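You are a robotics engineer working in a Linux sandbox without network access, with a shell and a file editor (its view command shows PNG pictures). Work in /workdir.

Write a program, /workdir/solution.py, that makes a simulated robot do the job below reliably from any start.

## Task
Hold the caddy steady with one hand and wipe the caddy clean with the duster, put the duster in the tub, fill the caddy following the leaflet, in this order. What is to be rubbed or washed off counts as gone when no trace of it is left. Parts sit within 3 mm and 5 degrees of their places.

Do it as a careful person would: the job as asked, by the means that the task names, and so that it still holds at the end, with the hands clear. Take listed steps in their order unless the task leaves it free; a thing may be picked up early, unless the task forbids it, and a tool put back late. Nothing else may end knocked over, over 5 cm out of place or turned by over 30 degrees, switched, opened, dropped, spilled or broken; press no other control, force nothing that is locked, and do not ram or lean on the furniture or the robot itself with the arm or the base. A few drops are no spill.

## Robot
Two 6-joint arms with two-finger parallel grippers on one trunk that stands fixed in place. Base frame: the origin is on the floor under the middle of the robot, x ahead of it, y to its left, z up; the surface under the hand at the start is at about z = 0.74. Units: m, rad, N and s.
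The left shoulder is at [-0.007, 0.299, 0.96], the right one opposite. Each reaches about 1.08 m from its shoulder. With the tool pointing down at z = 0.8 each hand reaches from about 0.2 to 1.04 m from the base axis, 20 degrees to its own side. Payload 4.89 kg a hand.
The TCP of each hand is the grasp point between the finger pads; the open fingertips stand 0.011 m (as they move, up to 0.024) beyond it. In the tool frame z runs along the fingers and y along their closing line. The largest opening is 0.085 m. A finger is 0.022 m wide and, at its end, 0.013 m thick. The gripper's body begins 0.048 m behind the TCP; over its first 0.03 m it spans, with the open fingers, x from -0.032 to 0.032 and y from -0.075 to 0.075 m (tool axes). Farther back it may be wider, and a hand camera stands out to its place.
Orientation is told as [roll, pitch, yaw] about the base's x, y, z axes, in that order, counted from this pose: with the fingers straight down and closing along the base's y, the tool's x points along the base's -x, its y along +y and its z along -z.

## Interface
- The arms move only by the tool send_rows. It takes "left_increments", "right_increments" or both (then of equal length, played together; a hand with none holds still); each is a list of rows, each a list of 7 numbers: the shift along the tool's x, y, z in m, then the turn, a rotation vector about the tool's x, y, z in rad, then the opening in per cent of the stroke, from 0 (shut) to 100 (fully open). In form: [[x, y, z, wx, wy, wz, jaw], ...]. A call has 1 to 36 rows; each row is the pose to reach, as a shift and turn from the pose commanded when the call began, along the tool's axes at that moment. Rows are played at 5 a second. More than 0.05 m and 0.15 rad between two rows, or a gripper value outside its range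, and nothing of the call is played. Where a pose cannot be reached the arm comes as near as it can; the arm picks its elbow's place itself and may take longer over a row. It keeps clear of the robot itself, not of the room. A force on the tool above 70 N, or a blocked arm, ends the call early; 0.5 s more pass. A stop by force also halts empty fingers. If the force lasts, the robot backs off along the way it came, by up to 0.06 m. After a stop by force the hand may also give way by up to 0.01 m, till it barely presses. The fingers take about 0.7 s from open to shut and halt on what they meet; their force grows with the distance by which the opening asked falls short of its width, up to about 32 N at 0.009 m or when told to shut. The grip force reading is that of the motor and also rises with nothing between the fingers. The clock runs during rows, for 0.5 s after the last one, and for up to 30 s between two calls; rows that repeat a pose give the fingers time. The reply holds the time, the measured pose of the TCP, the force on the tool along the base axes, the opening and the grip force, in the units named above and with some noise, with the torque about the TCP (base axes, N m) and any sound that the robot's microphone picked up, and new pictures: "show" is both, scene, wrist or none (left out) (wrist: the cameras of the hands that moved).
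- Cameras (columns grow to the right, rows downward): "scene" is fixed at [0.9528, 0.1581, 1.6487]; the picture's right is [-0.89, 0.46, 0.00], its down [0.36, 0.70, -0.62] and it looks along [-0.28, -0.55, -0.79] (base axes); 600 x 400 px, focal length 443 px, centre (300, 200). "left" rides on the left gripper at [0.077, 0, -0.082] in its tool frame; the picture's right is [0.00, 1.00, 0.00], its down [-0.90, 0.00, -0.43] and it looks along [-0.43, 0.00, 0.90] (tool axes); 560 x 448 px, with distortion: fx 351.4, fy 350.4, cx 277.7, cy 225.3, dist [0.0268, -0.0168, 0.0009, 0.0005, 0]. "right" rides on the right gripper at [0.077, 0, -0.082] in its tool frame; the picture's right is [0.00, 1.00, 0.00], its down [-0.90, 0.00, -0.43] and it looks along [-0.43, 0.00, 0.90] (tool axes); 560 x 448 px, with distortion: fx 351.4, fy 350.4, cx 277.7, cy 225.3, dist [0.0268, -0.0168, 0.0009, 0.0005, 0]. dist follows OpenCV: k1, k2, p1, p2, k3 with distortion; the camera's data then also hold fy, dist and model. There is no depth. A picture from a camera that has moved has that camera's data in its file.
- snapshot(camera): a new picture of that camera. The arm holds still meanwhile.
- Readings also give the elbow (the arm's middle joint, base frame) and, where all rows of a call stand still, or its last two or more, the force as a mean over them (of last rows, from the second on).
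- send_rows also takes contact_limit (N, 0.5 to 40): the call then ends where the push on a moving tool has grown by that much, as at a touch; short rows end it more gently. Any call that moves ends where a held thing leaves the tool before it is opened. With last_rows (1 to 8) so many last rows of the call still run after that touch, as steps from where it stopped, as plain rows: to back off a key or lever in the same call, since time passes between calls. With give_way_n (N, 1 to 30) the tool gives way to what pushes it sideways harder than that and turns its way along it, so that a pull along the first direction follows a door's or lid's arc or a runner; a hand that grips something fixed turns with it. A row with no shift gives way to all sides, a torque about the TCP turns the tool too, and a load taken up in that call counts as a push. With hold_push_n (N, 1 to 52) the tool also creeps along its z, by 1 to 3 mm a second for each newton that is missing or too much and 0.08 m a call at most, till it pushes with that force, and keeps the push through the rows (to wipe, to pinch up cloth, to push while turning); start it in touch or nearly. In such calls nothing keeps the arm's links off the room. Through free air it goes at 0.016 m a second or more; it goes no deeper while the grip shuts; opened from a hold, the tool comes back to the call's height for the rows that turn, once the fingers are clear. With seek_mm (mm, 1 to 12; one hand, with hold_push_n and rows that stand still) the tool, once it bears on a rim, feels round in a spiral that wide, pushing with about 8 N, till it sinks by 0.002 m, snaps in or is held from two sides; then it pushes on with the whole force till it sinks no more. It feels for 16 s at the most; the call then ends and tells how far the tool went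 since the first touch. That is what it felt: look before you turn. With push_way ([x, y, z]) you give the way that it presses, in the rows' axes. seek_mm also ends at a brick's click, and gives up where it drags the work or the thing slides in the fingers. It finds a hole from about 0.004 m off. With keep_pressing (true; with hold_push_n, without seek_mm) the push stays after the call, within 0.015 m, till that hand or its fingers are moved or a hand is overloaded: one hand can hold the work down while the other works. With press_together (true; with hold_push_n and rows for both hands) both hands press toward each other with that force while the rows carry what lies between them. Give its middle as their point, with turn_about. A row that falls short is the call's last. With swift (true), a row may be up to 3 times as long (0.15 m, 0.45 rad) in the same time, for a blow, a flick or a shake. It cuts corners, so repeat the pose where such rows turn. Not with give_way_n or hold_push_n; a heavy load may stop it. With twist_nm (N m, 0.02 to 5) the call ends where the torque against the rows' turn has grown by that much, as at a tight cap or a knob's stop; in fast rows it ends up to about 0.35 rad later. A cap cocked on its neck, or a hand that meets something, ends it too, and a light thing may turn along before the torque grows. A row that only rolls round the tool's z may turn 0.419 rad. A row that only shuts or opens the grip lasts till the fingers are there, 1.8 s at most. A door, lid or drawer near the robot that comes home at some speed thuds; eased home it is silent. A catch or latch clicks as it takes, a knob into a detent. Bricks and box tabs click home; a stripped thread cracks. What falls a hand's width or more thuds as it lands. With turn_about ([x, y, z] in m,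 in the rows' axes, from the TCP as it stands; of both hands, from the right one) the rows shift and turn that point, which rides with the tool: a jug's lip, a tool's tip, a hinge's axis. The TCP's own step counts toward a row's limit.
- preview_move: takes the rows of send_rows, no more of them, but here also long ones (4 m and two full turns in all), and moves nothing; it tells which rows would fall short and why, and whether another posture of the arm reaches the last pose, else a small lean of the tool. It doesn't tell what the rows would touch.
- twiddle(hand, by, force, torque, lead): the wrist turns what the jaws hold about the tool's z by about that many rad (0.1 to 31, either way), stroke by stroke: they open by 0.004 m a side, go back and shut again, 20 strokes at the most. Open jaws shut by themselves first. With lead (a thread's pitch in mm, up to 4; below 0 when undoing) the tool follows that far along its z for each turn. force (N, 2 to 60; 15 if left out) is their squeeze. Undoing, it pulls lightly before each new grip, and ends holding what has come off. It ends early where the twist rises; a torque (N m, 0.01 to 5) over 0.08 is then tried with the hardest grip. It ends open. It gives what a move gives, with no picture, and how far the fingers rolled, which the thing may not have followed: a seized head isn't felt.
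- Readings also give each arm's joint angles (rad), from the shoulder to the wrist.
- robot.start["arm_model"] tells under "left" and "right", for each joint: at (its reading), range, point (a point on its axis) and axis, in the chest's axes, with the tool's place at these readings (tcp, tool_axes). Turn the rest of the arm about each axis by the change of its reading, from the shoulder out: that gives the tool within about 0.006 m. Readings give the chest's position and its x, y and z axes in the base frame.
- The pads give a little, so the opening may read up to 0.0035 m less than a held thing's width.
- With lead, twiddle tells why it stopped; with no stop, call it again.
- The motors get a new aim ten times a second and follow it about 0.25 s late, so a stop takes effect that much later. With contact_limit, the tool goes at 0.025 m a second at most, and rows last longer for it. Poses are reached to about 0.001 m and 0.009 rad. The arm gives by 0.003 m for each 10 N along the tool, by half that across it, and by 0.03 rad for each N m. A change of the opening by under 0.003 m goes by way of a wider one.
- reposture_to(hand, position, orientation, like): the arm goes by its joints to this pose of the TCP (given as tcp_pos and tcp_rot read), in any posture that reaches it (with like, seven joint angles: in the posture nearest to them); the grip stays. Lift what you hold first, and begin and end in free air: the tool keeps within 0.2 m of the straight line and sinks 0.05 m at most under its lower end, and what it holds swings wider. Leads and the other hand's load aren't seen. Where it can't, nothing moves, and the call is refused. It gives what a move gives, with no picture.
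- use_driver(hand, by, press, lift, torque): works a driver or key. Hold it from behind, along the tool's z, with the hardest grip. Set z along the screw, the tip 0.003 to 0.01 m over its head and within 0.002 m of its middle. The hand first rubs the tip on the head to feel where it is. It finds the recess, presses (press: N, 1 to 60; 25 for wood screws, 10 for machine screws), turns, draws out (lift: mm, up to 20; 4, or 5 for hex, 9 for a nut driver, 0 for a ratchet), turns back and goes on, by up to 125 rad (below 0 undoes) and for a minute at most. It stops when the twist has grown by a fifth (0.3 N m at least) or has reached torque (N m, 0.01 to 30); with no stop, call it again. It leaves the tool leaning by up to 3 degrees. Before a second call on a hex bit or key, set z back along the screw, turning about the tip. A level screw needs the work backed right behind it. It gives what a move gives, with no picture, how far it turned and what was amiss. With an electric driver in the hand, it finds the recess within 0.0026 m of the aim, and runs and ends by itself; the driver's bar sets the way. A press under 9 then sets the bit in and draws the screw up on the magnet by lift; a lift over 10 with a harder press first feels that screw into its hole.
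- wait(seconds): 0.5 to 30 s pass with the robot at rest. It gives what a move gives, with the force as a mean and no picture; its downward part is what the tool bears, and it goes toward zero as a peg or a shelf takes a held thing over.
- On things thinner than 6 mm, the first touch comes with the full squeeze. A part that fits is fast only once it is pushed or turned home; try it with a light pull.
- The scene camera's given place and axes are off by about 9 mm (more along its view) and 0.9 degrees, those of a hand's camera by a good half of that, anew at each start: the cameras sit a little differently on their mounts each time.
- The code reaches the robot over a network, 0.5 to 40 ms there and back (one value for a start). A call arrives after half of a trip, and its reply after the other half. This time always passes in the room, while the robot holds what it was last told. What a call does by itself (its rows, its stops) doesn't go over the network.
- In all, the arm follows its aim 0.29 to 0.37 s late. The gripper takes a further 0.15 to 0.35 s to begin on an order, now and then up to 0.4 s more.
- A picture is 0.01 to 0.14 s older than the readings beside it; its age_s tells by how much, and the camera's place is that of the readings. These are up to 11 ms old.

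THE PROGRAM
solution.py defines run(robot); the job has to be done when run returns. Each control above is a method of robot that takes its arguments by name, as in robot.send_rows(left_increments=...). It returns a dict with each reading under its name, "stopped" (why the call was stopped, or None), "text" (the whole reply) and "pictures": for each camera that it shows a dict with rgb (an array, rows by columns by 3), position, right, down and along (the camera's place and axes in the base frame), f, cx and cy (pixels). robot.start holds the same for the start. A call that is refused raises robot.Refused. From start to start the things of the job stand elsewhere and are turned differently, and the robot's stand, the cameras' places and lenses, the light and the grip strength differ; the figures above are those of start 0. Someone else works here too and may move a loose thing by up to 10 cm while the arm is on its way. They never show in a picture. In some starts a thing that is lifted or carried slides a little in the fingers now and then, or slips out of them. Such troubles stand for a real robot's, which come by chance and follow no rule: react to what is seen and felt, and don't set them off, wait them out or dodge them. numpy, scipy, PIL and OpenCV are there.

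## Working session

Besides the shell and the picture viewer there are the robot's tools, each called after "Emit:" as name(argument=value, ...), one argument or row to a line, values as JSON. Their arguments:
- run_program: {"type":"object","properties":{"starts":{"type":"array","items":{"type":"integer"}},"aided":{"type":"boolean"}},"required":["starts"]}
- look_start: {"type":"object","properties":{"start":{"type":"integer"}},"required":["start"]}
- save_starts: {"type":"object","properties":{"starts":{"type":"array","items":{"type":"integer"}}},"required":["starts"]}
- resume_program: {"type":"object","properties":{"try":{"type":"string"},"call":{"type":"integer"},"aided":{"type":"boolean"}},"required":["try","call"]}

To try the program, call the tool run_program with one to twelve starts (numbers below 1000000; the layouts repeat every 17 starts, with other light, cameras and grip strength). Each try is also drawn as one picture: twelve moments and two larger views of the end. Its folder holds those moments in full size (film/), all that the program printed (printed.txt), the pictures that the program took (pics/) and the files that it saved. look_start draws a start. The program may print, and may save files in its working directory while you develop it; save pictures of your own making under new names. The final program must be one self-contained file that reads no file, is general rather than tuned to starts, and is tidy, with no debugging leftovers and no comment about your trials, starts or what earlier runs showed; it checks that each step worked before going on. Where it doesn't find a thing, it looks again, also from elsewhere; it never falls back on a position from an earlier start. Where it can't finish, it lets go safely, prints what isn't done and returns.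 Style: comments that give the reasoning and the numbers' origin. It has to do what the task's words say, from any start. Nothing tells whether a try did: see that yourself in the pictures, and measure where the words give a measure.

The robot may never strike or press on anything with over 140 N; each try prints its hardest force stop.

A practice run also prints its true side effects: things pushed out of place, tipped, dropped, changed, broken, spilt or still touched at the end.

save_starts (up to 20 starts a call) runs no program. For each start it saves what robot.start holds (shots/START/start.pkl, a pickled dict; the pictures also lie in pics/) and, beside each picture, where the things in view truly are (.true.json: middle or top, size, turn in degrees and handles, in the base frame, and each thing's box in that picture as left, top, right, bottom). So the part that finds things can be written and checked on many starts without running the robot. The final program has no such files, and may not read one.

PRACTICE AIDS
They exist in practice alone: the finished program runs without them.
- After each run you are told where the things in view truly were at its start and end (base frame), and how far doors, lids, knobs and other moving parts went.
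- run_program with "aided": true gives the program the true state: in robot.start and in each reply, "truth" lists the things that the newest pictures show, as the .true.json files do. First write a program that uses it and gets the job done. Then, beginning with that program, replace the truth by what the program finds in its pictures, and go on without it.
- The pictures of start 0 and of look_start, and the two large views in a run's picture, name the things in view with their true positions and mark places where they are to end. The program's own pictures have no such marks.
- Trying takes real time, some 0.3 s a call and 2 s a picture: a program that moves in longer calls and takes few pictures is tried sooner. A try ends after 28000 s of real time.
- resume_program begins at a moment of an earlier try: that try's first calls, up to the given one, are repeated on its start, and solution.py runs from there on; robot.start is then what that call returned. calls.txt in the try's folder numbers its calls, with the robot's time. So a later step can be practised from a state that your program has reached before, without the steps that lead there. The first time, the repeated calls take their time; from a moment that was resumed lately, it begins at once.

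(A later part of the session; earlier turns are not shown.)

```bash
cd /workdir && ls && cat p1_vision.py
```

```text
base.py
col.py
dm.py
e1.py
e2.py
e3.py
geo.py
kin.py
leaf.py
m1.py
m2.py
m3.py
mont.py
my
p1_vision.py
pics
runs
shots
solution.py
start0
t1.py
tab.py
"""Wipe the tissue caddy, put the duster in the tub and fill the caddy.

The leaflet's steps are: two dividers into the slots of the front compartment,
the tissue pack into the rear one, the slotted lid over it, and last the pots:
seen from the front, green on the left, orange in the middle, purple on the right.

Things are found by matching their outlines in the hand cameras' pictures, after
each camera's mount has been calibrated on the caddy. Every thing is looked at
again just before it is gripped, in the hand, and after it has been set down.

A pose is a 4 x 4 matrix. A thing's frame has its origin in the middle of its
underside, y along its length and z up; the caddy's x points from front to rear.
Lengths are in m. Sizes were measured on the things with the hand cameras.
"""
import cv2
import numpy as np
from scipy.ndimage import gaussian_filter1d
from scipy.spatial.transform import Rotation

TABLE = 0.740           # height of the work surface, from the task
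TRAY_FLOOR = 0.005      # the trays' floors over the table
CADDY_FLOOR = 0.0035
RIM = 0.082             # the caddy's height
FRONT_WALL = -0.0625    # x of the caddy's soiled outer face
POCKET_X = -0.0306      # middle of the front compartment
REAR_X = 0.0317         # middle of the rear compartment
MIDDLE_WALL = 0.0011
SLOT_Y = 0.037
POCKET_Y = 0.0742       # half way between a divider and the end wall
UP = np.array([0.0, 0.0, 1.0])


# ------------------------------------------------------------------ geometry

def turn(vector):
    return Rotation.from_rotvec(vector).as_matrix()


def turn_of(matrix):
    return Rotation.from_matrix(matrix[:3, :3]).as_rotvec()


def pose(position=(0, 0, 0), axes=np.eye(3)):
    result = np.eye(4)
    result[:3, :3], result[:3, 3] = axes, position
    return result


def upright(x, y, z, yaw=0.0):
    return pose((x, y, z), turn(UP * yaw))


def shifted(frame, shift):
    return pose(frame[:3, 3] + shift, frame[:3, :3])


def inverse(frame):
    return np.linalg.inv(frame)


def apply(frame, points):
    return np.asarray(points) @ frame[:3, :3].T + frame[:3, 3]


def yaw_of(frame):
    return np.arctan2(-frame[0, 1], frame[1, 1])


def wrap(angle, period=2 * np.pi):
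    return (angle + period / 2) % period - period / 2


def length(vector):
    return float(np.linalg.norm(vector))


def apart(a, b):
    """Level distance between two poses."""
    return length(a[:2, 3] - b[:2, 3])


def corners(low, high):
    return np.array([[x, y, z] for x in (low[0], high[0]) for y in (low[1], high[1])
                     for z in (low[2], high[2])])


def fingertip(width):
    """How far the fingertips stand beyond the TCP (felt on the table at six openings)."""
    return float(np.interp(width, [0.017, 0.034, 0.051, 0.068, 0.085],
                           [0.024, 0.023, 0.021, 0.017, 0.011]))


# -------------------------------------------------------------------- shapes

# Hue (degrees), its tolerance and the least saturation in the plane of
# log(red / green) and log(blue / green), counted from the table's grey.
HUES = {'red': (-12, 22, 0.55), 'wood': (-66, 14, 0.3), 'orange': (-54, 16, 0.65),
        'teal': (163, 22, 0.14), 'green': (-137, 30, 0.35), 'purple': (58, 28, 0.3),
        'blue': (111, 13, 0.17)}

# An ink is a mix of red, green and blue that is higher inside an edge than outside it.
LIGHT, WHITE = (0.33, 0.33, 0.33), (1, 0, 0)
INKS = {'red': (1, -1, 0), 'wood': (1, 0, -1), 'orange': (1, -0.4, -0.6),
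        'teal': (-1, 0.7, 0.5), 'green': (-0.7, 1, -0.3), 'purple': (0.4, -1, 0.6)}


def segment(a, b, outward, ink, spacing=0.005):
    """Edge samples, a row each: point, tangent, outward direction, ink."""
    a, b = np.array(a, float), np.array(b, float)
    count = max(2, round(length(b - a) / spacing))
    points = a + (b - a) * (np.arange(count)[:, None] + 0.5) / count
    return np.hstack([points, np.tile([*(b - a) / length(b - a), *outward, *ink], (count, 1))])


def arc(y, z, radius, start, end, side, ink):
    count = max(3, round(abs(end - start) * radius / 0.003))
    angle = start + (end - start) * (np.arange(count) + 0.5) / count
    c, s, o = np.cos(angle), np.sin(angle), np.zeros(count)
    return np.c_[radius * c, y + radius * s, o + z, -s, c, o, side * c, side * s, o,
                 np.tile(ink, (count, 1))]


def rectangle(x0, x1, y, z, corner, side, ink, spacing=0.005):
    """A level rectangle without its corners; side is -1 for a hole."""
    return np.vstack([
        segment((x0, corner - y, z), (x0, y - corner, z), (-side, 0, 0), ink, spacing),
        segment((x1, corner - y, z), (x1, y - corner, z), (side, 0, 0), ink, spacing),
        segment((x0 + corner, -y, z), (x1 - corner, -y, z), (0, -side, 0), ink, spacing * 0.6),
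        segment((x0 + corner, y, z), (x1 - corner, y, z), (0, side, 0), ink, spacing * 0.6)])


def oval(radius, y, z, side, ink):
    y -= radius
    return np.vstack([segment((-radius, -y, z), (-radius, y, z), (-side, 0, 0), ink),
                      segment((radius, -y, z), (radius, y, z), (side, 0, 0), ink),
                      arc(y, z, radius, 0, np.pi, side, ink),
                      arc(-y, z, radius, np.pi, 2 * np.pi, side, ink)])


class Shape:
    """A thing's size, colour, height over the table at rest, and the edges of its top."""
    is_round = False

    def __init__(self, size, colour, foot, top):
        self.size, self.colour, self.foot, self.top = np.array(size), colour, foot, top
        self.height = size[2]

    def edges(self, eye):
        """The edges that show from a point given in the thing's frame."""
        return self.top

    def hull(self):
        return corners(self.size * (-0.5, -0.5, 0), self.size * (0.5, 0.5, 1))


class Plate(Shape):
    def __init__(self, size, colour, foot):
        x, y = size[0] / 2, size[1] / 2
        super().__init__(size, colour, foot,
                         rectangle(-x, x, y, size[2], 0.001, 1, INKS[colour], 0.003))

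    def edges(self, eye):
        """The outline: every edge between a face that shows and one that is hidden."""
        middle, half, found = UP * self.height / 2, self.size / 2, []
        offset = eye - middle
        for i, j, k in ((0, 1, 2), (0, 2, 1), (1, 2, 0)):
            for si, sj in ((1, 1), (1, -1), (-1, 1), (-1, -1)):
                if (si * offset[i] > half[i]) != (sj * offset[j] > half[j]):
                    point, along = middle.copy(), np.eye(3)[k] * (half[k] - 0.001)
                    point[i] += si * half[i]
                    point[j] += sj * half[j]
                    found.append(segment(point - along, point + along, point - middle,
                                         INKS[self.colour], 0.003))
        return np.vstack(found)


class Pot(Shape):
    is_round = True
    RADIUS, BORE, STICKS = 0.0255, 0.0231, 0.010

    def __init__(self, colour):
        rim = [arc(0, 0.095, radius, 0, 2 * np.pi, side, INKS[colour])
               for radius, side in ((self.RADIUS, 1), (self.BORE, -1))]
        super().__init__((0.051, 0.051, 0.095), colour, TRAY_FLOOR, np.vstack(rim))

    def edges(self, eye):
        """The rim but for what the sticks hide, the two flanks and the near side of the foot."""
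        distance, ink = length(eye[:2]), INKS[self.colour]
        if distance < 1.3 * self.RADIUS:
            return self.top
        bearing, spread = np.arctan2(eye[1], eye[0]), np.arccos(self.RADIUS / distance)
        steep = distance < 0.2 * (eye[2] - self.height)
        found = [self.top[steep | (self.top[:, :2] @ eye[:2] > -0.3 * self.RADIUS * distance)],
                 arc(0, 0.001, self.RADIUS, bearing - spread, bearing + spread, 1, ink)]
        for angle in (bearing - spread, bearing + spread):
            out = np.array([np.cos(angle), np.sin(angle), 0])
            found.append(segment(out * self.RADIUS + UP * 0.004,
                                 out * self.RADIUS + UP * 0.092, out, ink, 0.004))
        return np.vstack(found)

    def hull(self):
        ring = self.top[::4, :3] * (1, 1, 0)
        return np.vstack([ring, ring + UP * (self.height + self.STICKS)])


CADDY = Shape((0.125, 0.224, RIM), None, 0.0, np.vstack([
    rectangle(-0.0625, 0.0625, 0.112, RIM, 0.008, 1, LIGHT),
    rectangle(-0.0597, -0.0015, 0.1092, RIM, 0.006, -1, LIGHT),
    rectangle(0.0036, 0.0597, 0.1092, RIM, 0.006, -1, LIGHT)]))
TUB = Shape((0.140, 0.220, 0.053), 'red', 0.0,
            rectangle(-0.070, 0.070, 0.110, 0.053, 0.02, 1, INKS['red']))
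DIVIDER = Plate((0.005, 0.057, 0.076), 'wood', TRAY_FLOOR)
# The pack's edges are rounded, so its outline is taken 1 mm in and down.
PACK = Shape((0.051, 0.196, 0.066), 'teal', TRAY_FLOOR, np.vstack([
    rectangle(-0.0247, 0.0247, 0.0972, 0.065, 0.006, 1, INKS['teal'], 0.008),
    oval(0.0112, 0.071, 0.066, 1, WHITE)]))
LID = Shape((0.060, 0.224, 0.015), 'wood', 0.0125, np.vstack([
    rectangle(-0.030, 0.030, 0.112, 0.015, 0.008, 1, INKS['wood']),
    oval(0.011, 0.071, 0.015, -1, INKS['wood'])]))
POTS = {colour: Pot(colour) for colour in ('purple', 'orange', 'green')}


# -------------------------------------------------------------------- vision

class View:
    """One picture, with its camera and a mask of what is hidden in it."""

    def __init__(self, picture, mount=np.eye(4)):
        u, _, vt = np.linalg.svd(np.array([picture[k] for k in ('right', 'down', 'along')]).T)
        self.nominal = pose(picture['position'], u @ vt)
        self.camera = self.nominal @ mount
        self.focal = np.array([picture['f'], picture.get('fy', picture['f'])])
        self.centre = np.array([picture['cx'], picture['cy']])
        self.lens = np.array(picture.get('dist', np.zeros(5)), float)
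        rgb = np.asarray(picture['rgb'], np.float32)
        self.hidden = np.zeros(rgb.shape[:2], np.uint8)
        # White balance on the greys (table, caddy, wall), sought round the lamps' warm tint.
        logs = np.log(rgb[::4, ::4].reshape(-1, 3) + 4)
        logs = logs[(logs[:, 1] >= np.median(logs[:, 1])) & (logs.max(1) < np.log(250))]
        tints, tint = logs - logs[:, 1:2], np.array([0.08, 0.0, -0.18])
        for radius in (0.22, 0.12):
            grey = np.linalg.norm(tints - tint, axis=1) < radius
            if grey.sum() > 200:
                tint = np.median(tints[grey], axis=0)
        self.grey = float(np.exp(np.median(logs[grey, 1]))) if grey.any() else 130.0
        self.rgb = (rgb * np.exp(-tint)).astype(np.float32)
        logs = np.log(cv2.GaussianBlur(self.rgb, (0, 0), 0.7) + 4)
        a, b = logs[..., 0] - logs[..., 1], logs[..., 2] - logs[..., 1]
        self.hue, self.saturation = np.degrees(np.arctan2(b, a)), np.hypot(a, b)

    def project(self, points, camera=None):
        local = apply(inverse(self.camera if camera is None else camera), points)
        # Points far out of view are kept where the lens model still holds.
        flat = np.clip(local[..., :2] / np.maximum(local[..., 2:], 0.005), -1.5, 1.5)
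        x, y = flat[..., 0], flat[..., 1]
        r, (k1, k2, p1, p2, _) = x * x + y * y, self.lens
        gain = 1 + k1 * r + k2 * r * r
        bent = np.stack([x * gain + 2 * p1 * x * y + p2 * (r + 2 * x * x),
                         y * gain + p1 * (r + 2 * y * y) + 2 * p2 * x * y], -1)
        return bent * self.focal + self.centre

    def hide(self, points):
        hull = cv2.convexHull(self.project(points).round().astype(np.int32))
        cv2.fillConvexPoly(self.hidden, hull, 1)
        cv2.polylines(self.hidden, [hull], True, 1, 5)

    def hide_fingers(self, tool, width):
        tip, y = fingertip(width), width / 2
        for low, high in (((-0.012, y, tip - 0.04), (0.012, y + 0.014, tip + 0.001)),
                          ((-0.020, y, tip - 0.06), (0.020, y + 0.035, tip - 0.036))):
            for side in (1, -1):
                self.hide(apply(tool, corners(low, high) * (1, side, 1)))

    def shows(self, pixels, margin=4):
        rows, columns = self.hidden.shape
        u, v = pixels.round().astype(int).T
        inside = (u >= margin) & (u < columns - margin) & (v >= margin) & (v < rows - margin)
        return inside & (self.hidden[v.clip(0, rows - 1), u.clip(0, columns - 1)] == 0)

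    def colour(self, name):
        """For each pixel, from 0 to 1, how well it has this colour."""
        hue, tolerance, least = HUES[name]
        off = np.abs(wrap(self.hue - hue, 360)) / tolerance
        return (np.clip(3 - 2.5 * off, 0, 1) * np.clip(3 * self.saturation / least - 2, 0, 1)
                * (self.rgb.max(2) > 14))

    def flatten(self, image, points):
        """The image at a grid of points in space, and where that is really seen."""
        pixels = self.project(points).astype(np.float32)
        seen = cv2.remap(1 - self.hidden, pixels, None, cv2.INTER_NEAREST) > 0
        return cv2.remap(image.astype(np.float32), pixels, None, cv2.INTER_LINEAR,
                         borderMode=cv2.BORDER_REPLICATE), seen


def level_grid(middle, radius, z, step):
    ticks = np.arange(-radius, radius + step / 2, step)
    x, y = np.meshgrid(middle[0] + ticks, middle[1] + ticks)
    return np.dstack([x, y, np.full_like(x, z)])


def candidates(view, shape, z, middle, radius, count):
    """Upright poses at height z where the outline of the shape's top matches best.

    The picture is laid flat at the height of the top, so that the outline has its
    true size, and the direction of its gradient is correlated with the outline's.
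    """
    step = 0.0015 if radius < 0.3 else 0.002
    half = int(length(shape.size[:2]) / 2 / step) + 2
    grid = level_grid(middle, radius + half * step, z + shape.height, step)
    light = view.rgb.mean(2)
    if shape.colour is None:    # the caddy's rim is a thin light line on grey
        image, floor = np.log(light + 12) * (view.saturation < 0.3), 0.02
    else:
        image, floor = view.colour(shape.colour) * np.ptp(view.rgb, axis=2) / view.grey, 0.02
    flat, seen = view.flatten(image, grid)
    if shape.colour is None:
        flat = np.minimum(cv2.morphologyEx(flat, cv2.MORPH_TOPHAT, np.ones((7, 7), np.uint8)), 0.3)
    flat = cv2.GaussianBlur(flat, (0, 0), 0.8)
    gradient = np.dstack([cv2.Sobel(flat, cv2.CV_32F, 1, 0), cv2.Sobel(flat, cv2.CV_32F, 0, 1)]) / 8
    gradient *= (seen / (np.linalg.norm(gradient, axis=2) + floor))[..., None]
    edges = shape.top.copy()
    edges[(edges[:, 9:] == WHITE).all(1), 6:9] *= -1    # white is a hole in the colour
    best, best_yaw = np.full(flat.shape, -1.0, np.float32), np.zeros(flat.shape)
    yaws = 1 if shape.is_round else int(np.pi * half / 2.5)
    for yaw in np.arange(yaws) * np.pi / yaws:
        axes = turn(UP * yaw)[:2, :2]
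        u, v = ((edges[:, :2] @ axes.T / step).round().astype(int) + half).T
        score = np.zeros_like(best)
        for axis, inward in enumerate(-(edges[:, 6:8] @ axes.T).T):
            kernel = np.zeros((2 * half + 1, 2 * half + 1), np.float32)
            np.add.at(kernel, (v, u), inward / len(edges))
            score += cv2.filter2D(gradient[..., axis], -1, kernel, borderType=cv2.BORDER_CONSTANT)
        best_yaw[score > best] = yaw
        best = np.maximum(best, score)
    best[np.linalg.norm(grid[..., :2] - middle[:2], axis=2) > radius] = -1
    found = []
    for _ in range(count):
        v, u = np.unravel_index(best.argmax(), best.shape)
        if best[v, u] < 0.1:
            break
        found.append(upright(*grid[v, u, :2], z, best_yaw[v, u]))
        cv2.circle(best, (int(u), int(v)), int(0.015 / step), -1, -1)
    return found


def find_edges(view, camera, edges, frame, reach):
    """Seek each edge sample across its direction, up to `reach` pixels from where it should be.

    Returns the pixels found, the directions searched, which samples show, and which were found.
    """
    points = apply(frame, edges[:, :3])
    pixels = view.project(points, camera)
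    tangent = view.project(points + 1e-3 * edges[:, 3:6] @ frame[:3, :3].T, camera) - pixels
    tangent /= np.linalg.norm(tangent, axis=1, keepdims=True) + 1e-9
    outward = view.project(points + 1e-2 * edges[:, 6:9] @ frame[:3, :3].T, camera) - pixels
    normal = tangent[:, ::-1] * (-1, 1)
    normal *= np.where((normal * outward).sum(1) < 0, -1, 1)[:, None]
    across, along = np.arange(-reach - 2.5, reach + 2.6, 0.5), np.arange(-2, 3) * 1.2
    probes = (pixels[:, None, None] + normal[:, None, None] * across[:, None, None]
              + tangent[:, None, None] * along[:, None]).reshape(len(edges), -1, 2)
    profile = cv2.remap(view.rgb, probes.astype(np.float32), None, cv2.INTER_CUBIC,
                        borderMode=cv2.BORDER_REPLICATE)
    profile = profile.reshape(len(edges), len(across), len(along), 3).mean(2)
    slope = -2 * gaussian_filter1d((profile * edges[:, None, 9:]).sum(2), 1.3, axis=1, order=1)
    contrast = slope / (profile.max(2).mean(1, keepdims=True) + 15)
    peak = (slope > np.roll(slope, 1, 1)) & (slope >= np.roll(slope, -1, 1))
    # A fall of 1.2 % a pixel stands clear of the grain; near and strong edges are preferred.
    worth = (peak & (np.abs(across) <= reach) & (contrast > 0.012)) * np.minimum(contrast, 0.12)
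    worth = worth * np.exp(-(across / reach) ** 2)
    rows, i = np.arange(len(edges)), worth.argmax(1).clip(1, len(across) - 2)
    a, b, c = slope[rows, i - 1], slope[rows, i], slope[rows, i + 1]
    offset = across[i] + np.clip(0.25 * (a - c) / np.minimum(a - 2 * b + c, -1e-9), -0.5, 0.5)
    shown = view.shows(pixels)
    return pixels + normal * offset[:, None], normal, shown, shown & (worth[rows, i] > 0)


class Fit:
    """A thing's pose as fitted to the edges in one or more views.

    `slack` is how far the pose may be off along and about the axes of `pivot`
    (standard deviations; 0 holds it). With `mount_slack` the camera's mount is fitted too.
    `support` is the share of the edge samples in view that lie on an edge of the picture.
    """
    STANDING = (0.02, 0.02, 0, 0, 0, 0.2)

    def __init__(self, views, shape, guess, slack=STANDING, pivot=None, reach=6,
                 top_only=False, mount_slack=(0,) * 6):
        pivot = guess if pivot is None else pivot
        slack = np.array([*slack, *mount_slack], float)
        free, state = np.flatnonzero(slack), np.zeros(12)

        def unpack(values):
            return (pivot @ pose(values[:3], turn(values[3:6])) @ inverse(pivot) @ guess,
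                    pose(values[6:9], turn(values[9:])))

        def misses(values):
            frame, mount = unpack(values)
            return [((view.project(apply(frame, points), view.camera @ mount) - pixels)
                     * normal).sum(1) for view, (points, pixels, normal) in zip(views, matches)]

        for reach in [r for r in (24, 16, 10, 6, 4) if r <= reach] + [3, 2, 2]:
            frame, mount = unpack(state)
            matches, shown = [], []
            for view in views:
                camera = view.camera @ mount
                edges = shape.top if top_only else shape.edges((inverse(frame) @ camera)[:3, 3])
                pixels, normal, showing, found = find_edges(view, camera, edges, frame, reach)
                matches.append((edges[found, :3], pixels[found], normal[found]))
                shown.append(showing.sum())
            for _ in range(3):      # Gauss-Newton with Cauchy weights against stray edges
                miss = np.concatenate(misses(state))
                jacobian = np.array([(np.concatenate(misses(state + 1e-6 * np.eye(12)[i])) - miss)
                                     / 1e-6 for i in free]).T
                weight = 1 / (1 + (miss / max(0.5, reach / 4)) ** 2)
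                stiffness = jacobian.T * weight @ jacobian + np.diag(slack[free] ** -2)
                state[free] -= np.linalg.solve(
                    stiffness, jacobian.T @ (weight * miss) + state[free] / slack[free] ** 2)
        self.pose, self.mount = unpack(state)
        good = np.array([(np.abs(miss) < 1.0).sum() for miss in misses(state)])
        self.supports = good / np.maximum(shown, 1)
        self.support = good.sum() / max(sum(shown), 1)
        self.share = sum(shown) / len(edges) / len(views)
        # How well the edges pin the position down, for a pixel of noise on each.
        self.spread = np.sqrt(np.diag(np.linalg.inv(stiffness))[free < 3].max(initial=0))


def colour_share(view, shape, frame):
    """How much of the top's border has the shape's colour."""
    edges = shape.top[(shape.top[:, 9:] != WHITE).any(1)]
    pixels = view.project(apply(frame, edges[:, :3] - 0.0012 * edges[:, 6:9]))
    u, v = pixels[view.shows(pixels)].round().astype(int).T
    match = view.colour(shape.colour) if shape.colour else view.saturation < 0.25
    return float(match[v, u].mean()) if len(u) else 0.0


def detect(view, shape, z, middle, radius, count=3):
    """Fits of the shape within `radius` of `middle`, the best first."""
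    fits = [Fit([view], shape, guess) for guess in candidates(view, shape, z, middle, radius, count)]
    for fit in fits:
        fit.colour = colour_share(view, shape, fit.pose)
        fit.worth = fit.support * min(1.0, fit.share + 0.3) * min(1.0, fit.colour + 0.4)
    return sorted(fits, key=lambda fit: -fit.worth)
```

```bash
cd /workdir && cat base.py && cat kin.py && cat e3.py && cat t1.py && cat mont.py dm.py
```

```text
import numpy as np, cv2, json, pickle
from scipy.spatial.transform import Rotation as Rot
R0=np.diag([-1.,1.,-1.])
def rpy2R(r): return Rot.from_euler('xyz',r).as_matrix()@R0
def R2rpy(R): return Rot.from_matrix(R@R0).as_euler('xyz')
def Rz(a): return Rot.from_euler('z',a).as_matrix()
def Ry(a): return Rot.from_euler('y',a).as_matrix()
def Rx(a): return Rot.from_euler('x',a).as_matrix()
class Bot:
    def __init__(s,robot):
        s.r=robot; s.last=robot.start; s.cmd={}; s.jaw={}
        for h in('left','right'):
            s.cmd[h]=s.meas(h); s.jaw[h]=min(100.,s.last[h+'_width']/0.085*100)
    def meas(s,h): return np.array(s.last[h+'_tcp_pos']),rpy2R(s.last[h+'_tcp_rot'])
    def rows(s,h,way,step=0.04,turn=0.14):
        p0,Rs=s.cmd[h]; p,R=p0,Rs; out=[]; poses=[]
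        for q,Q,j in way:
            q=np.array(q,float)
            rv=Rot.from_matrix(R.T@Q).as_rotvec()
            n=max(1,int(np.ceil(max(np.linalg.norm(q-p)/step,np.linalg.norm(rv)/turn)-1e-9)))
            for k in range(1,n+1):
                pk=p+(q-p)*k/n; Rk=R@Rot.from_rotvec(rv*k/n).as_matrix()
                poses.append((pk,Rk,j))
            p,R=q,Q
        return poses
    def go(s,h,p,R=None,jaw=None,step=0.04,turn=0.14,**kw):
        if R is None: R=s.cmd[h][1]
        if jaw is None: jaw=s.jaw[h]
        return s.play(h,s.rows(h,[(p,R,jaw)],step,turn),**kw)
    def play(s,h,poses,**kw):
        while poses:
            ch,poses=poses[:20 if len(poses)>36 else 36],poses[20 if len(poses)>36 else 36:]
            p0,Rs=s.cmd[h]
            rows=[[*map(float,Rs.T@(p-p0)),*map(float,Rot.from_matrix(Rs.T@R).as_rotvec()),float(j)] for p,R,j in ch]
            s.last=s.r.send_rows(**{h+'_increments':rows},**kw)
            s.jaw[h]=ch[-1][2]
            if s.last['stopped']:
                s.cmd[h]=s.meas(h); print('STOP',s.last['stopped']); break
            s.cmd[h]=ch[-1][:2]
            m=s.meas(h)
            if np.linalg.norm(m[0]-s.cmd[h][0])>0.006 or Rot.from_matrix(m[1]@s.cmd[h][1].T).magnitude()>0.03 or kw.get('hold_push_n'):
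                print('RESYNC',(m[0]-s.cmd[h][0]).round(4),{k:v for k,v in s.last.items() if k not in s.r.start}); s.cmd[h]=m
        return s.last
    def snap(s,c):
        r=s.r.snapshot(camera=c); return r['pictures'][c]

    def st(s,h,tag=''):
        r=s.last; print(tag,r['t'],r[h+'_tcp_pos'],r[h+'_tcp_rot'],'F',r[h+'_wrist_force'],'T',r[h+'_wrist_torque'],'w',r[h+'_width'],r[h+'_gripper_force'],{k:v for k,v in r.items() if k not in s.r.start and 'allow' not in k})
    def hold(s,h,n,jaw=None,**kw):
        return s.play(h,[(*s.cmd[h],s.jaw[h] if jaw is None else jaw)]*n,**kw)
    def tr(s,*names):
        print('   truth',[{k:v for k,v in t.items() if k not in('size','box')} for t in s.last.get('truth',[]) if t['name'] in names])
import numpy as np,pickle
from base import *
class Kin:
    def __init__(s,m,chest):
        k=[0,1,3,4,5,6]
        s.at=np.array(m['at'])[k]; s.rng=np.array(m['range'])[k]
        s.pt=np.array(m['point'])[k]+chest; s.ax=np.array(m['axis'])[k]; s.ax/=np.linalg.norm(s.ax,axis=1)[:,None]
        s.tcp=np.array(m['tcp'])+chest; s.R=np.array(m['tool_axes']).T
    def fk(s,q):
        R=np.eye(3); t=np.zeros(3); P=[];A=[]
        for i in range(6):
            P.append(R@s.pt[i]+t); A.append(R@s.ax[i])
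            Q=Rot.from_rotvec(s.ax[i]*(q[i]-s.at[i])).as_matrix()
            t=t+R@(s.pt[i]-Q@s.pt[i]); R=R@Q
        return R@s.tcp+t,R@s.R,np.array(P),np.array(A)
    def ik(s,p,R,q):
        q=q.copy()
        for it in range(60):
            pp,RR,P,A=s.fk(q)
            e=np.r_[p-pp,0.3*Rot.from_matrix(R@RR.T).as_rotvec()]
            if np.linalg.norm(e)<1e-4: return q,True
            J=np.vstack([np.cross(A,pp-P).T,0.3*A.T])
            d=np.linalg.solve(J.T@J+1e-4*np.eye(6),J.T@e); d*=min(1,0.3/np.abs(d).max())
            q=np.clip(q+d,s.rng[:,0],s.rng[:,1])
        return q,False
if __name__=='__main__':
    d=pickle.load(open('shots/1/start.pkl','rb'))
    K={h:Kin(d['arm_model'][h],np.array(d['chest position'])) for h in('left','right')}
    for h in K:
      for name,tip in [('div1',[0.963,0.016,0.812]),('div2',[0.963,-0.079,0.812]),('green',[0.888,-0.125,0.826]),('purple',[0.887,-0.036,0.826]),('orange',[0.887,0.062,0.826])]:
        out=[]
        for lean in range(0,50,5):
            sg=-1 if h=='left' else 1
            R=Ry(-np.radians(lean))@Rz(sg*np.pi)@R0
            r=[]
            for dz in (0,0.03):
                p=np.array(tip)-R[:,2]*0.02+[0,0,dz]
                q0=K[h].at.copy(); q0[5]=-2.6; q0[0]=.4
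                q,ok=K[h].ik(p,R,q0); r.append(f'{q[2]:.2f}' if ok else '--')
            out.append(f'{lean}:'+'/'.join(r))
        print(h,name,' '.join(out),q.round(2))
import time
def run(robot):
    b=Bot(robot); L,Rr='left','right'; b.jaw={L:0,Rr:0}
    c=np.array([0.7579,0.2444,0.74]); C=Rz(0.114)
    W=lambda *p: c+C@np.array(p)
    Rw=C@Ry(-0.9)@Rz(-np.pi)@R0
    t0=time.time()
    D=[]
    def look():
        b.play(L,b.rows(L,[(W(-0.15,0.03,0.07)-Rw[:,2]*0.024,Rw,0),(W(-0.19,0.14,0.12)-Rw[:,2]*0.024,Rw,0)])+[(W(-0.19,0.14,0.12)-Rw[:,2]*0.024,Rw,0)],show='wrist'); b.st(L,'look %.0f'%(time.time()-t0))
        D.append(dict(tag='',h=L,pic=b.last['pictures'][L]))
    look()
    pw=list(map(float,Rw.T@C[:,0]))
    for F,z in ((4,0.045),(4,0.045),(8,0.045)):
        b.play(L,b.rows(L,[(W(-0.15,0.06,0.06)-Rw[:,2]*0.024,Rw,0),(W(-0.088,0.06,z)-Rw[:,2]*0.024,Rw,0)])); b.st(L,'wall %.0f'%(time.time()-t0))
        p=b.cmd[L][0]
        way=[(p+C@[0,y,0],Rw,0) for y in (-0.12,0.0)]
        b.play(L,[(p,Rw,0)]*3+b.rows(L,way,step=0.015),hold_push_n=F,push_way=pw); b.st(L,'wiped %.0f'%(time.time()-t0)); b.st(Rr); print(C.T@(b.meas(L)[0]+Rw[:,2]*0.024-c))
        look()
    pickle.dump(D,open('D.pkl','wb'))
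from p1_vision import *
import pickle,json,time,sys
SH={'caddy':CADDY,'duster tub':TUB,'pocket divider':DIVIDER,'tissue pack':PACK,'slotted lid':LID,'sugar pot':POTS['green'],'stirrer pot':POTS['orange'],'toothpick pot':POTS['purple']}
def tool(r,h): return pose(r[h+'_tcp_pos'],Rotation.from_euler('xyz',r[h+'_tcp_rot']).as_matrix()@np.diag([-1,1,-1]))
if __name__=='__main__':
  for s in eval(sys.argv[1]):
    d=pickle.load(open(f'shots/{s}/start.pkl','rb'))
    T=json.load(open(f'shots/{s}/pics/000_scene.true.json'))['things']
    for c in sys.argv[2].split(','):
        v=View(d['pictures'][c])
        if c!='scene': v.hide_fingers(tool(d,c),0.085)
        out=[]; t0=time.time()
        for n,sh in SH.items():
            tr=[np.array(t.get('centre',t.get('top'))) for t in T if t['name']==n]
            if c!='scene' and not v.shows(v.project(np.array(tr))).any(): vis='~'
            else: vis=''
            fs=detect(v,sh,TABLE+sh.foot,np.array([0.7,0.0]),0.8,4 if sh is DIVIDER else 3)
            o=[f"{'+' if min(length(f.pose[:2,3]-t[:2]) for t in tr)<0.045 else 'X'}{f.worth:.2f}" for f in fs if f.worth>0.25]
            out.append(vis+n.split()[-1 if 'pot' not in n else 0][:5]+':'+','.join(o[:3]))
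        print(s,c,' '.join(out),f'{time.time()-t0:.0f}s',flush=True)
import cv2, numpy as np, sys
def mont(ims, cols, out, scale=1):
    h=max(i.shape[0] for i in ims); w=max(i.shape[1] for i in ims)
    rows=(len(ims)+cols-1)//cols
    M=np.zeros((rows*h,cols*w,3),np.uint8)
    for k,i in enumerate(ims):
        if i.ndim==2: i=np.dstack([i]*3)
        M[(k//cols)*h:(k//cols)*h+i.shape[0],(k%cols)*w:(k%cols)*w+i.shape[1]]=i
    if scale!=1: M=cv2.resize(M,None,fx=scale,fy=scale,interpolation=cv2.INTER_CUBIC if scale>1 else cv2.INTER_AREA)
    cv2.imwrite(out,M)
if __name__=='__main__':
    out=sys.argv[1]; cols=int(sys.argv[2]); sc=float(sys.argv[3])
    ims=[]
    for f in sys.argv[4:]:
        i=cv2.imread(f); cv2.putText(i,f[-28:],(3,12),0,0.4,(0,255,255),1); ims.append(i)
    mont(ims,cols,out,sc)
import pickle,sys,cv2
from mont import mont
D=pickle.load(open(sys.argv[1],'rb')); out=sys.argv[2]; cols=int(sys.argv[3]); sc=float(sys.argv[4])
idx=eval(sys.argv[5]) if len(sys.argv)>5 else range(len(D))
ims=[]
for k in idx:
    i=D[k]['pic']['rgb'][:,:,::-1].copy(); cv2.putText(i,f"{k} {D[k]['tag']}",(3,14),0,0.5,(0,255,255),1); ims.append(i)
mont(ims,cols,out,sc)
```

View /workdir/start0/pics/000_scene.png

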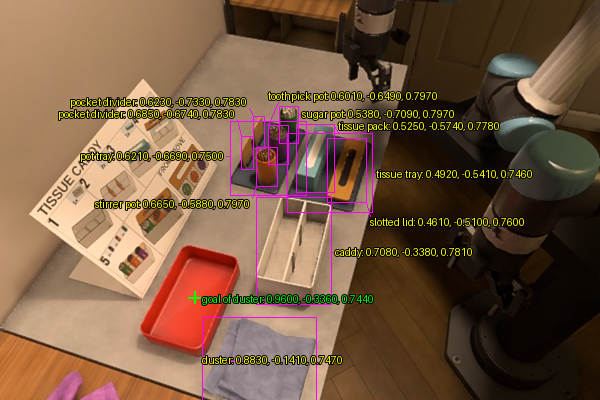

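```bash
cd /workdir && python3 dm.py runs/004_start4/D.pkl my/a.png 4 0.7 '[0,3,8,12,17,18,20,22,25,27,29,30]' && cat shots/4/pics/000_scene.true.json | head -c 4000; cat runs/006_start4/printed.txt | tail -30; cat e2.py
```

```text
{"time_s": 0.0, "things": [{"name": "caddy", "centre": [0.758, 0.244, 0.781], "size": [0.224, 0.125, 0.082], "yaw": -84.0, "tilt": 0, "foot_top_z": [0.74, 0.822], "box": [256, 193, 324, 297]}, {"name": "duster", "centre": [0.724, 0.524, 0.747], "corners": [[0.825, 0.601, 0.745], [0.639, 0.602, 0.747], [0.638, 0.446, 0.753], [0.825, 0.452, 0.741]], "top_z": 0.767, "box": [213, 324, 333, 400]}, {"name": "duster tub", "top": [0.959, 0.438, 0.744], "size": [0.214, 0.134], "yaw": -90.0}, {"name": "pocket divider", "centre": [0.953, 0.008, 0.783], "size": [0.057, 0.005, 0.076], "yaw": -90.0, "tilt": 0, "foot_top_z": [0.745, 0.821], "box": [233, 147, 244, 182]}, {"name": "pocket divider", "centre": [0.953, -0.078, 0.783], "size": [0.057, 0.005, 0.076], "yaw": -90.0, "tilt": 0, "foot_top_z": [0.745, 0.821], "box": [243, 128, 252, 162]}, {"name": "tissue pack", "centre": [0.777, -0.035, 0.778], "size": [0.196, 0.051, 0.066], "yaw": -90.0, "tilt": 0, "foot_top_z": [0.745, 0.811], "box": [291, 132, 323, 195]}, {"name": "slotted lid", "centre": [0.686, -0.035, 0.76], "size": [0.224, 0.06, 0.015], "yaw": -90.0, "tilt": 0, "foot_top_z": [0.753, 0.768], "box": [324, 144, 358, 203]}, {"name": "sugar pot", "centre": [0.877, -0.123, 0.797], "size": [0.051, 0.051, 0.105], "yaw": -90.0, "tilt": 0, "foot_top_z": [0.745, 0.85], "box": [268, 115, 288, 154]}, {"name": "stirrer pot", "centre": [0.877, 0.053, 0.797], "size": [0.051, 0.051, 0.105], "yaw": -90.0, "tilt": 0, "foot_top_z": [0.745, 0.85], "box": [250, 153, 273, 196]}, {"name": "toothpick pot", "centre": [0.877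, -0.035, 0.797], "size": [0.051, 0.051, 0.105], "yaw": -90.0, "tilt": 0, "foot_top_z": [0.745, 0.85], "box": [260, 133, 281, 174]}]}RESYNC [ 0.0259 -0.0524 -0.0251] {'left hand out of reach, approached as far as the arm can': 'row 5 (row 5: joint 6 at its end (1 is at the shoulder); short by 0.035 m and 0.0 rad)'}
look 19 40.0 [0.5604, 0.3073, 0.8498] [0.007, 0.899, -3.021] F [0.3, -0.1, -0.8] T [-0.08, 0.01, 0.14] w 0.0101 30.1 {'left hand out of reach, approached as far as the arm can': 'row 5 (row 5: joint 6 at its end (1 is at the shoulder); short by 0.035 m and 0.0 rad)'}
wall 33 41.4 [0.6444, 0.2915, 0.8003] [-0.004, 0.897, -3.025] F [-1.3, -0.4, -0.2] T [-0.15, -0.01, 0.07] w 0.0101 30.4 {}
RESYNC [0.0068 0.0006 0.0007] {}
wiped 75 45.9 [0.6518, 0.2925, 0.8006] [-0.002, 0.899, -3.026] F [-2.0, -1.4, -0.1] T [-0.08, -0.01, 0.08] w 0.0101 29.8 {}
 45.9 [0.7595, 0.2397, 0.816] [0.0, -0.454, 1.679] F [1.9, 0.5, -0.1] T [-0.03, -0.03, -0.11] w 0.0048 30.3 {}
[-0.08113993  0.059857    0.04568136]
RESYNC [ 0.0232 -0.0517 -0.0248] {'left hand out of reach, approached as far as the arm can': 'row 5 (row 5: joint 6 at its end (1 is at the shoulder); short by 0.031 m and 0.0 rad)'}
look 88 47.5 [0.5577, 0.308, 0.8501] [-0.002, 0.901, -3.019] F [0.6, -0.5, -1.2] T [-0.1, -0.01, 0.12] w 0.0101 30.2 {'left hand out of reach, approached as far as the arm can': 'row 5 (row 5: joint 6 at its end (1 is at the shoulder); short by 0.031 m and 0.0 rad)'}
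wall 99 48.9 [0.646, 0.2924, 0.7991] [0.003, 0.899, -3.021] F [-1.5, -0.6, 0.6] T [-0.08, 0.05, 0.13] w 0.0101 29.9 {}
RESYNC [ 0.008   0.0016 -0.001 ] {}
wiped 138 53.3 [0.653, 0.2935, 0.7989] [0.007, 0.901, -3.025] F [-1.0, -1.4, -0.5] T [-0.06, 0.01, 0.08] w 0.0101 30.0 {}
 53.3 [0.7596, 0.2397, 0.816] [0.002, -0.455, 1.679] F [1.1, -1.5, 1.1] T [-0.26, 0.0, -0.19] w 0.0051 30.2 {}
[-0.07983397  0.06071401  0.04398136]
RESYNC [ 0.0243 -0.051  -0.0237] {'left hand out of reach, approached as far as the arm can': 'row 6 (row 6: joint 6 at its end (1 is at the shoulder); short by 0.029 m and 0.0 rad)'}
look 156 55.1 [0.5588, 0.3087, 0.8512] [0.004, 0.9, -3.011] F [-0.5, -1.1, -0.7] T [-0.03, -0.03, 0.08] w 0.0101 30.0 {'left hand out of reach, approached as far as the arm can': 'row 6 (row 6: joint 6 at its end (1 is at the shoulder); short by 0.029 m and 0.0 rad)'}
wall 168 56.6 [0.6454, 0.2914, 0.7988] [-0.005, 0.895, -3.035] F [-1.1, 0.2, -0.7] T [-0.08, 0.01, 0.13] w 0.0101 30.5 {}
RESYNC [ 0.0124 -0.0001 -0.0017] {}
wiped 205 61.0 [0.6574, 0.2918, 0.7982] [-0.005, 0.894, -3.039] F [-5.8, -2.1, -1.5] T [-0.08, 0.01, 0.06] w 0.0101 30.6 {}
 61.0 [0.7605, 0.2399, 0.8161] [0.002, -0.454, 1.672] F [4.0, 1.4, 0.4] T [0.14, 0.05, -0.34] w 0.0051 30.1 {}
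[-0.07565591  0.05852453  0.04328136]
RESYNC [ 0.027  -0.049  -0.0234] {'left hand out of reach, approached as far as the arm can': 'row 6 (row 6: joint 6 at its end (1 is at the shoulder); short by 0.031 m and 0.017 rad)'}
look 223 62.8 [0.5615, 0.3107, 0.8515] [0.005, 0.908, -3.011] F [0.2, 0.3, -0.6] T [-0.05, 0.0, 0.12] w 0.0101 30.3 {'left hand out of reach, approached as far as the arm can': 'row 6 (row 6: joint 6 at its end (1 is at the shoulder); short by 0.031 m and 0.017 rad)'}
def run(robot):
    b=Bot(robot); L,Rr='left','right'
    c=np.array([0.7579,0.2444,0.74]); C=Rz(0.114)
    W=lambda *p: c+C@np.array(p)
    b.go(L,[0.72,0.524,0.85],Rz(-1.57)@R0,jaw=70)
    b.go(L,[0.72,0.524,0.79],Rz(-1.57)@R0)
    b.go(L,[0.72,0.524,0.75],step=0.003,contact_limit=3); b.st(L,'touch')
    b.hold(L,4,hold_push_n=5); b.st(L,'press')
    b.hold(L,8,jaw=0,hold_push_n=5); b.st(L,'shut')
    b.snap(L)
    b.go(L,[0.72,0.524,0.92],step=0.02); b.hold(L,3,show='both'); b.st(L,'lift'); b.tr('duster')
    # look from the right hand
    b.go(Rr,[0.62,0.2,0.95],Rz(1.3)@Ry(-0.9)@R0); b.hold(Rr,3,show='wrist')
    b.go(Rr,W(0,-0.05,0.2),C@Rx(0.45)@Rz(1.57)@R0,jaw=35); b.st(Rr)
    Rh=C@Rx(0.45)@Rz(1.57)@R0
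    b.go(Rr,W(0.001,0,0.10)-Rh[:,2]*0.024,Rh); b.hold(Rr,3,show='wrist')
    b.go(Rr,W(0.001,0.005,0.055)-Rh[:,2]*0.024,Rh,step=0.01); b.st(Rr,'down')
    b.hold(Rr,7,jaw=0); b.st(Rr,'grip')
    Rw=C@Ry(-0.9)@Rz(-np.pi)@R0
    b.go(L,W(-0.14,0.2,0.18),C@Ry(-0.45)@Rz(-2.4)@R0); b.st(L)
    b.go(L,W(-0.11,0.0,0.17)-Rw[:,2]*0.024,Rw); b.hold(L,3,show='both'); b.st(L); print(b.last['left_joint angles'])
    b.go(L,W(-0.10,0.0,0.045)-Rw[:,2]*0.024,Rw,step=0.02); b.hold(L,3,show='both'); b.st(L); b.tr('duster','caddy')
    b.go(L,W(-0.055,0.0,0.045)-Rw[:,2]*0.024,Rw,step=0.003,contact_limit=3); b.st(L,'wall'); print(C.T@(b.meas(L)[0]+Rw[:,2]*0.024-c))
    p=b.cmd[L][0]; pw=list(map(float,Rw.T@C[:,0]))
    way=[(p+C@[0,y,0],Rw,0) for y in (0.06,-0.06,0)]
    b.play(L,b.rows(L,way,step=0.01),hold_push_n=4,push_way=pw,show='both'); b.st(L,'wiped'); b.st(Rr); b.tr('duster','caddy')
    b.go(L,W(-0.10,0.0,0.045)-Rw[:,2]*0.024,Rw,step=0.02)
    b.go(L,W(-0.14,0.0,0.17)-Rw[:,2]*0.024,Rw,step=0.02); b.hold(L,3,show='both'); b.tr('duster','caddy')
```

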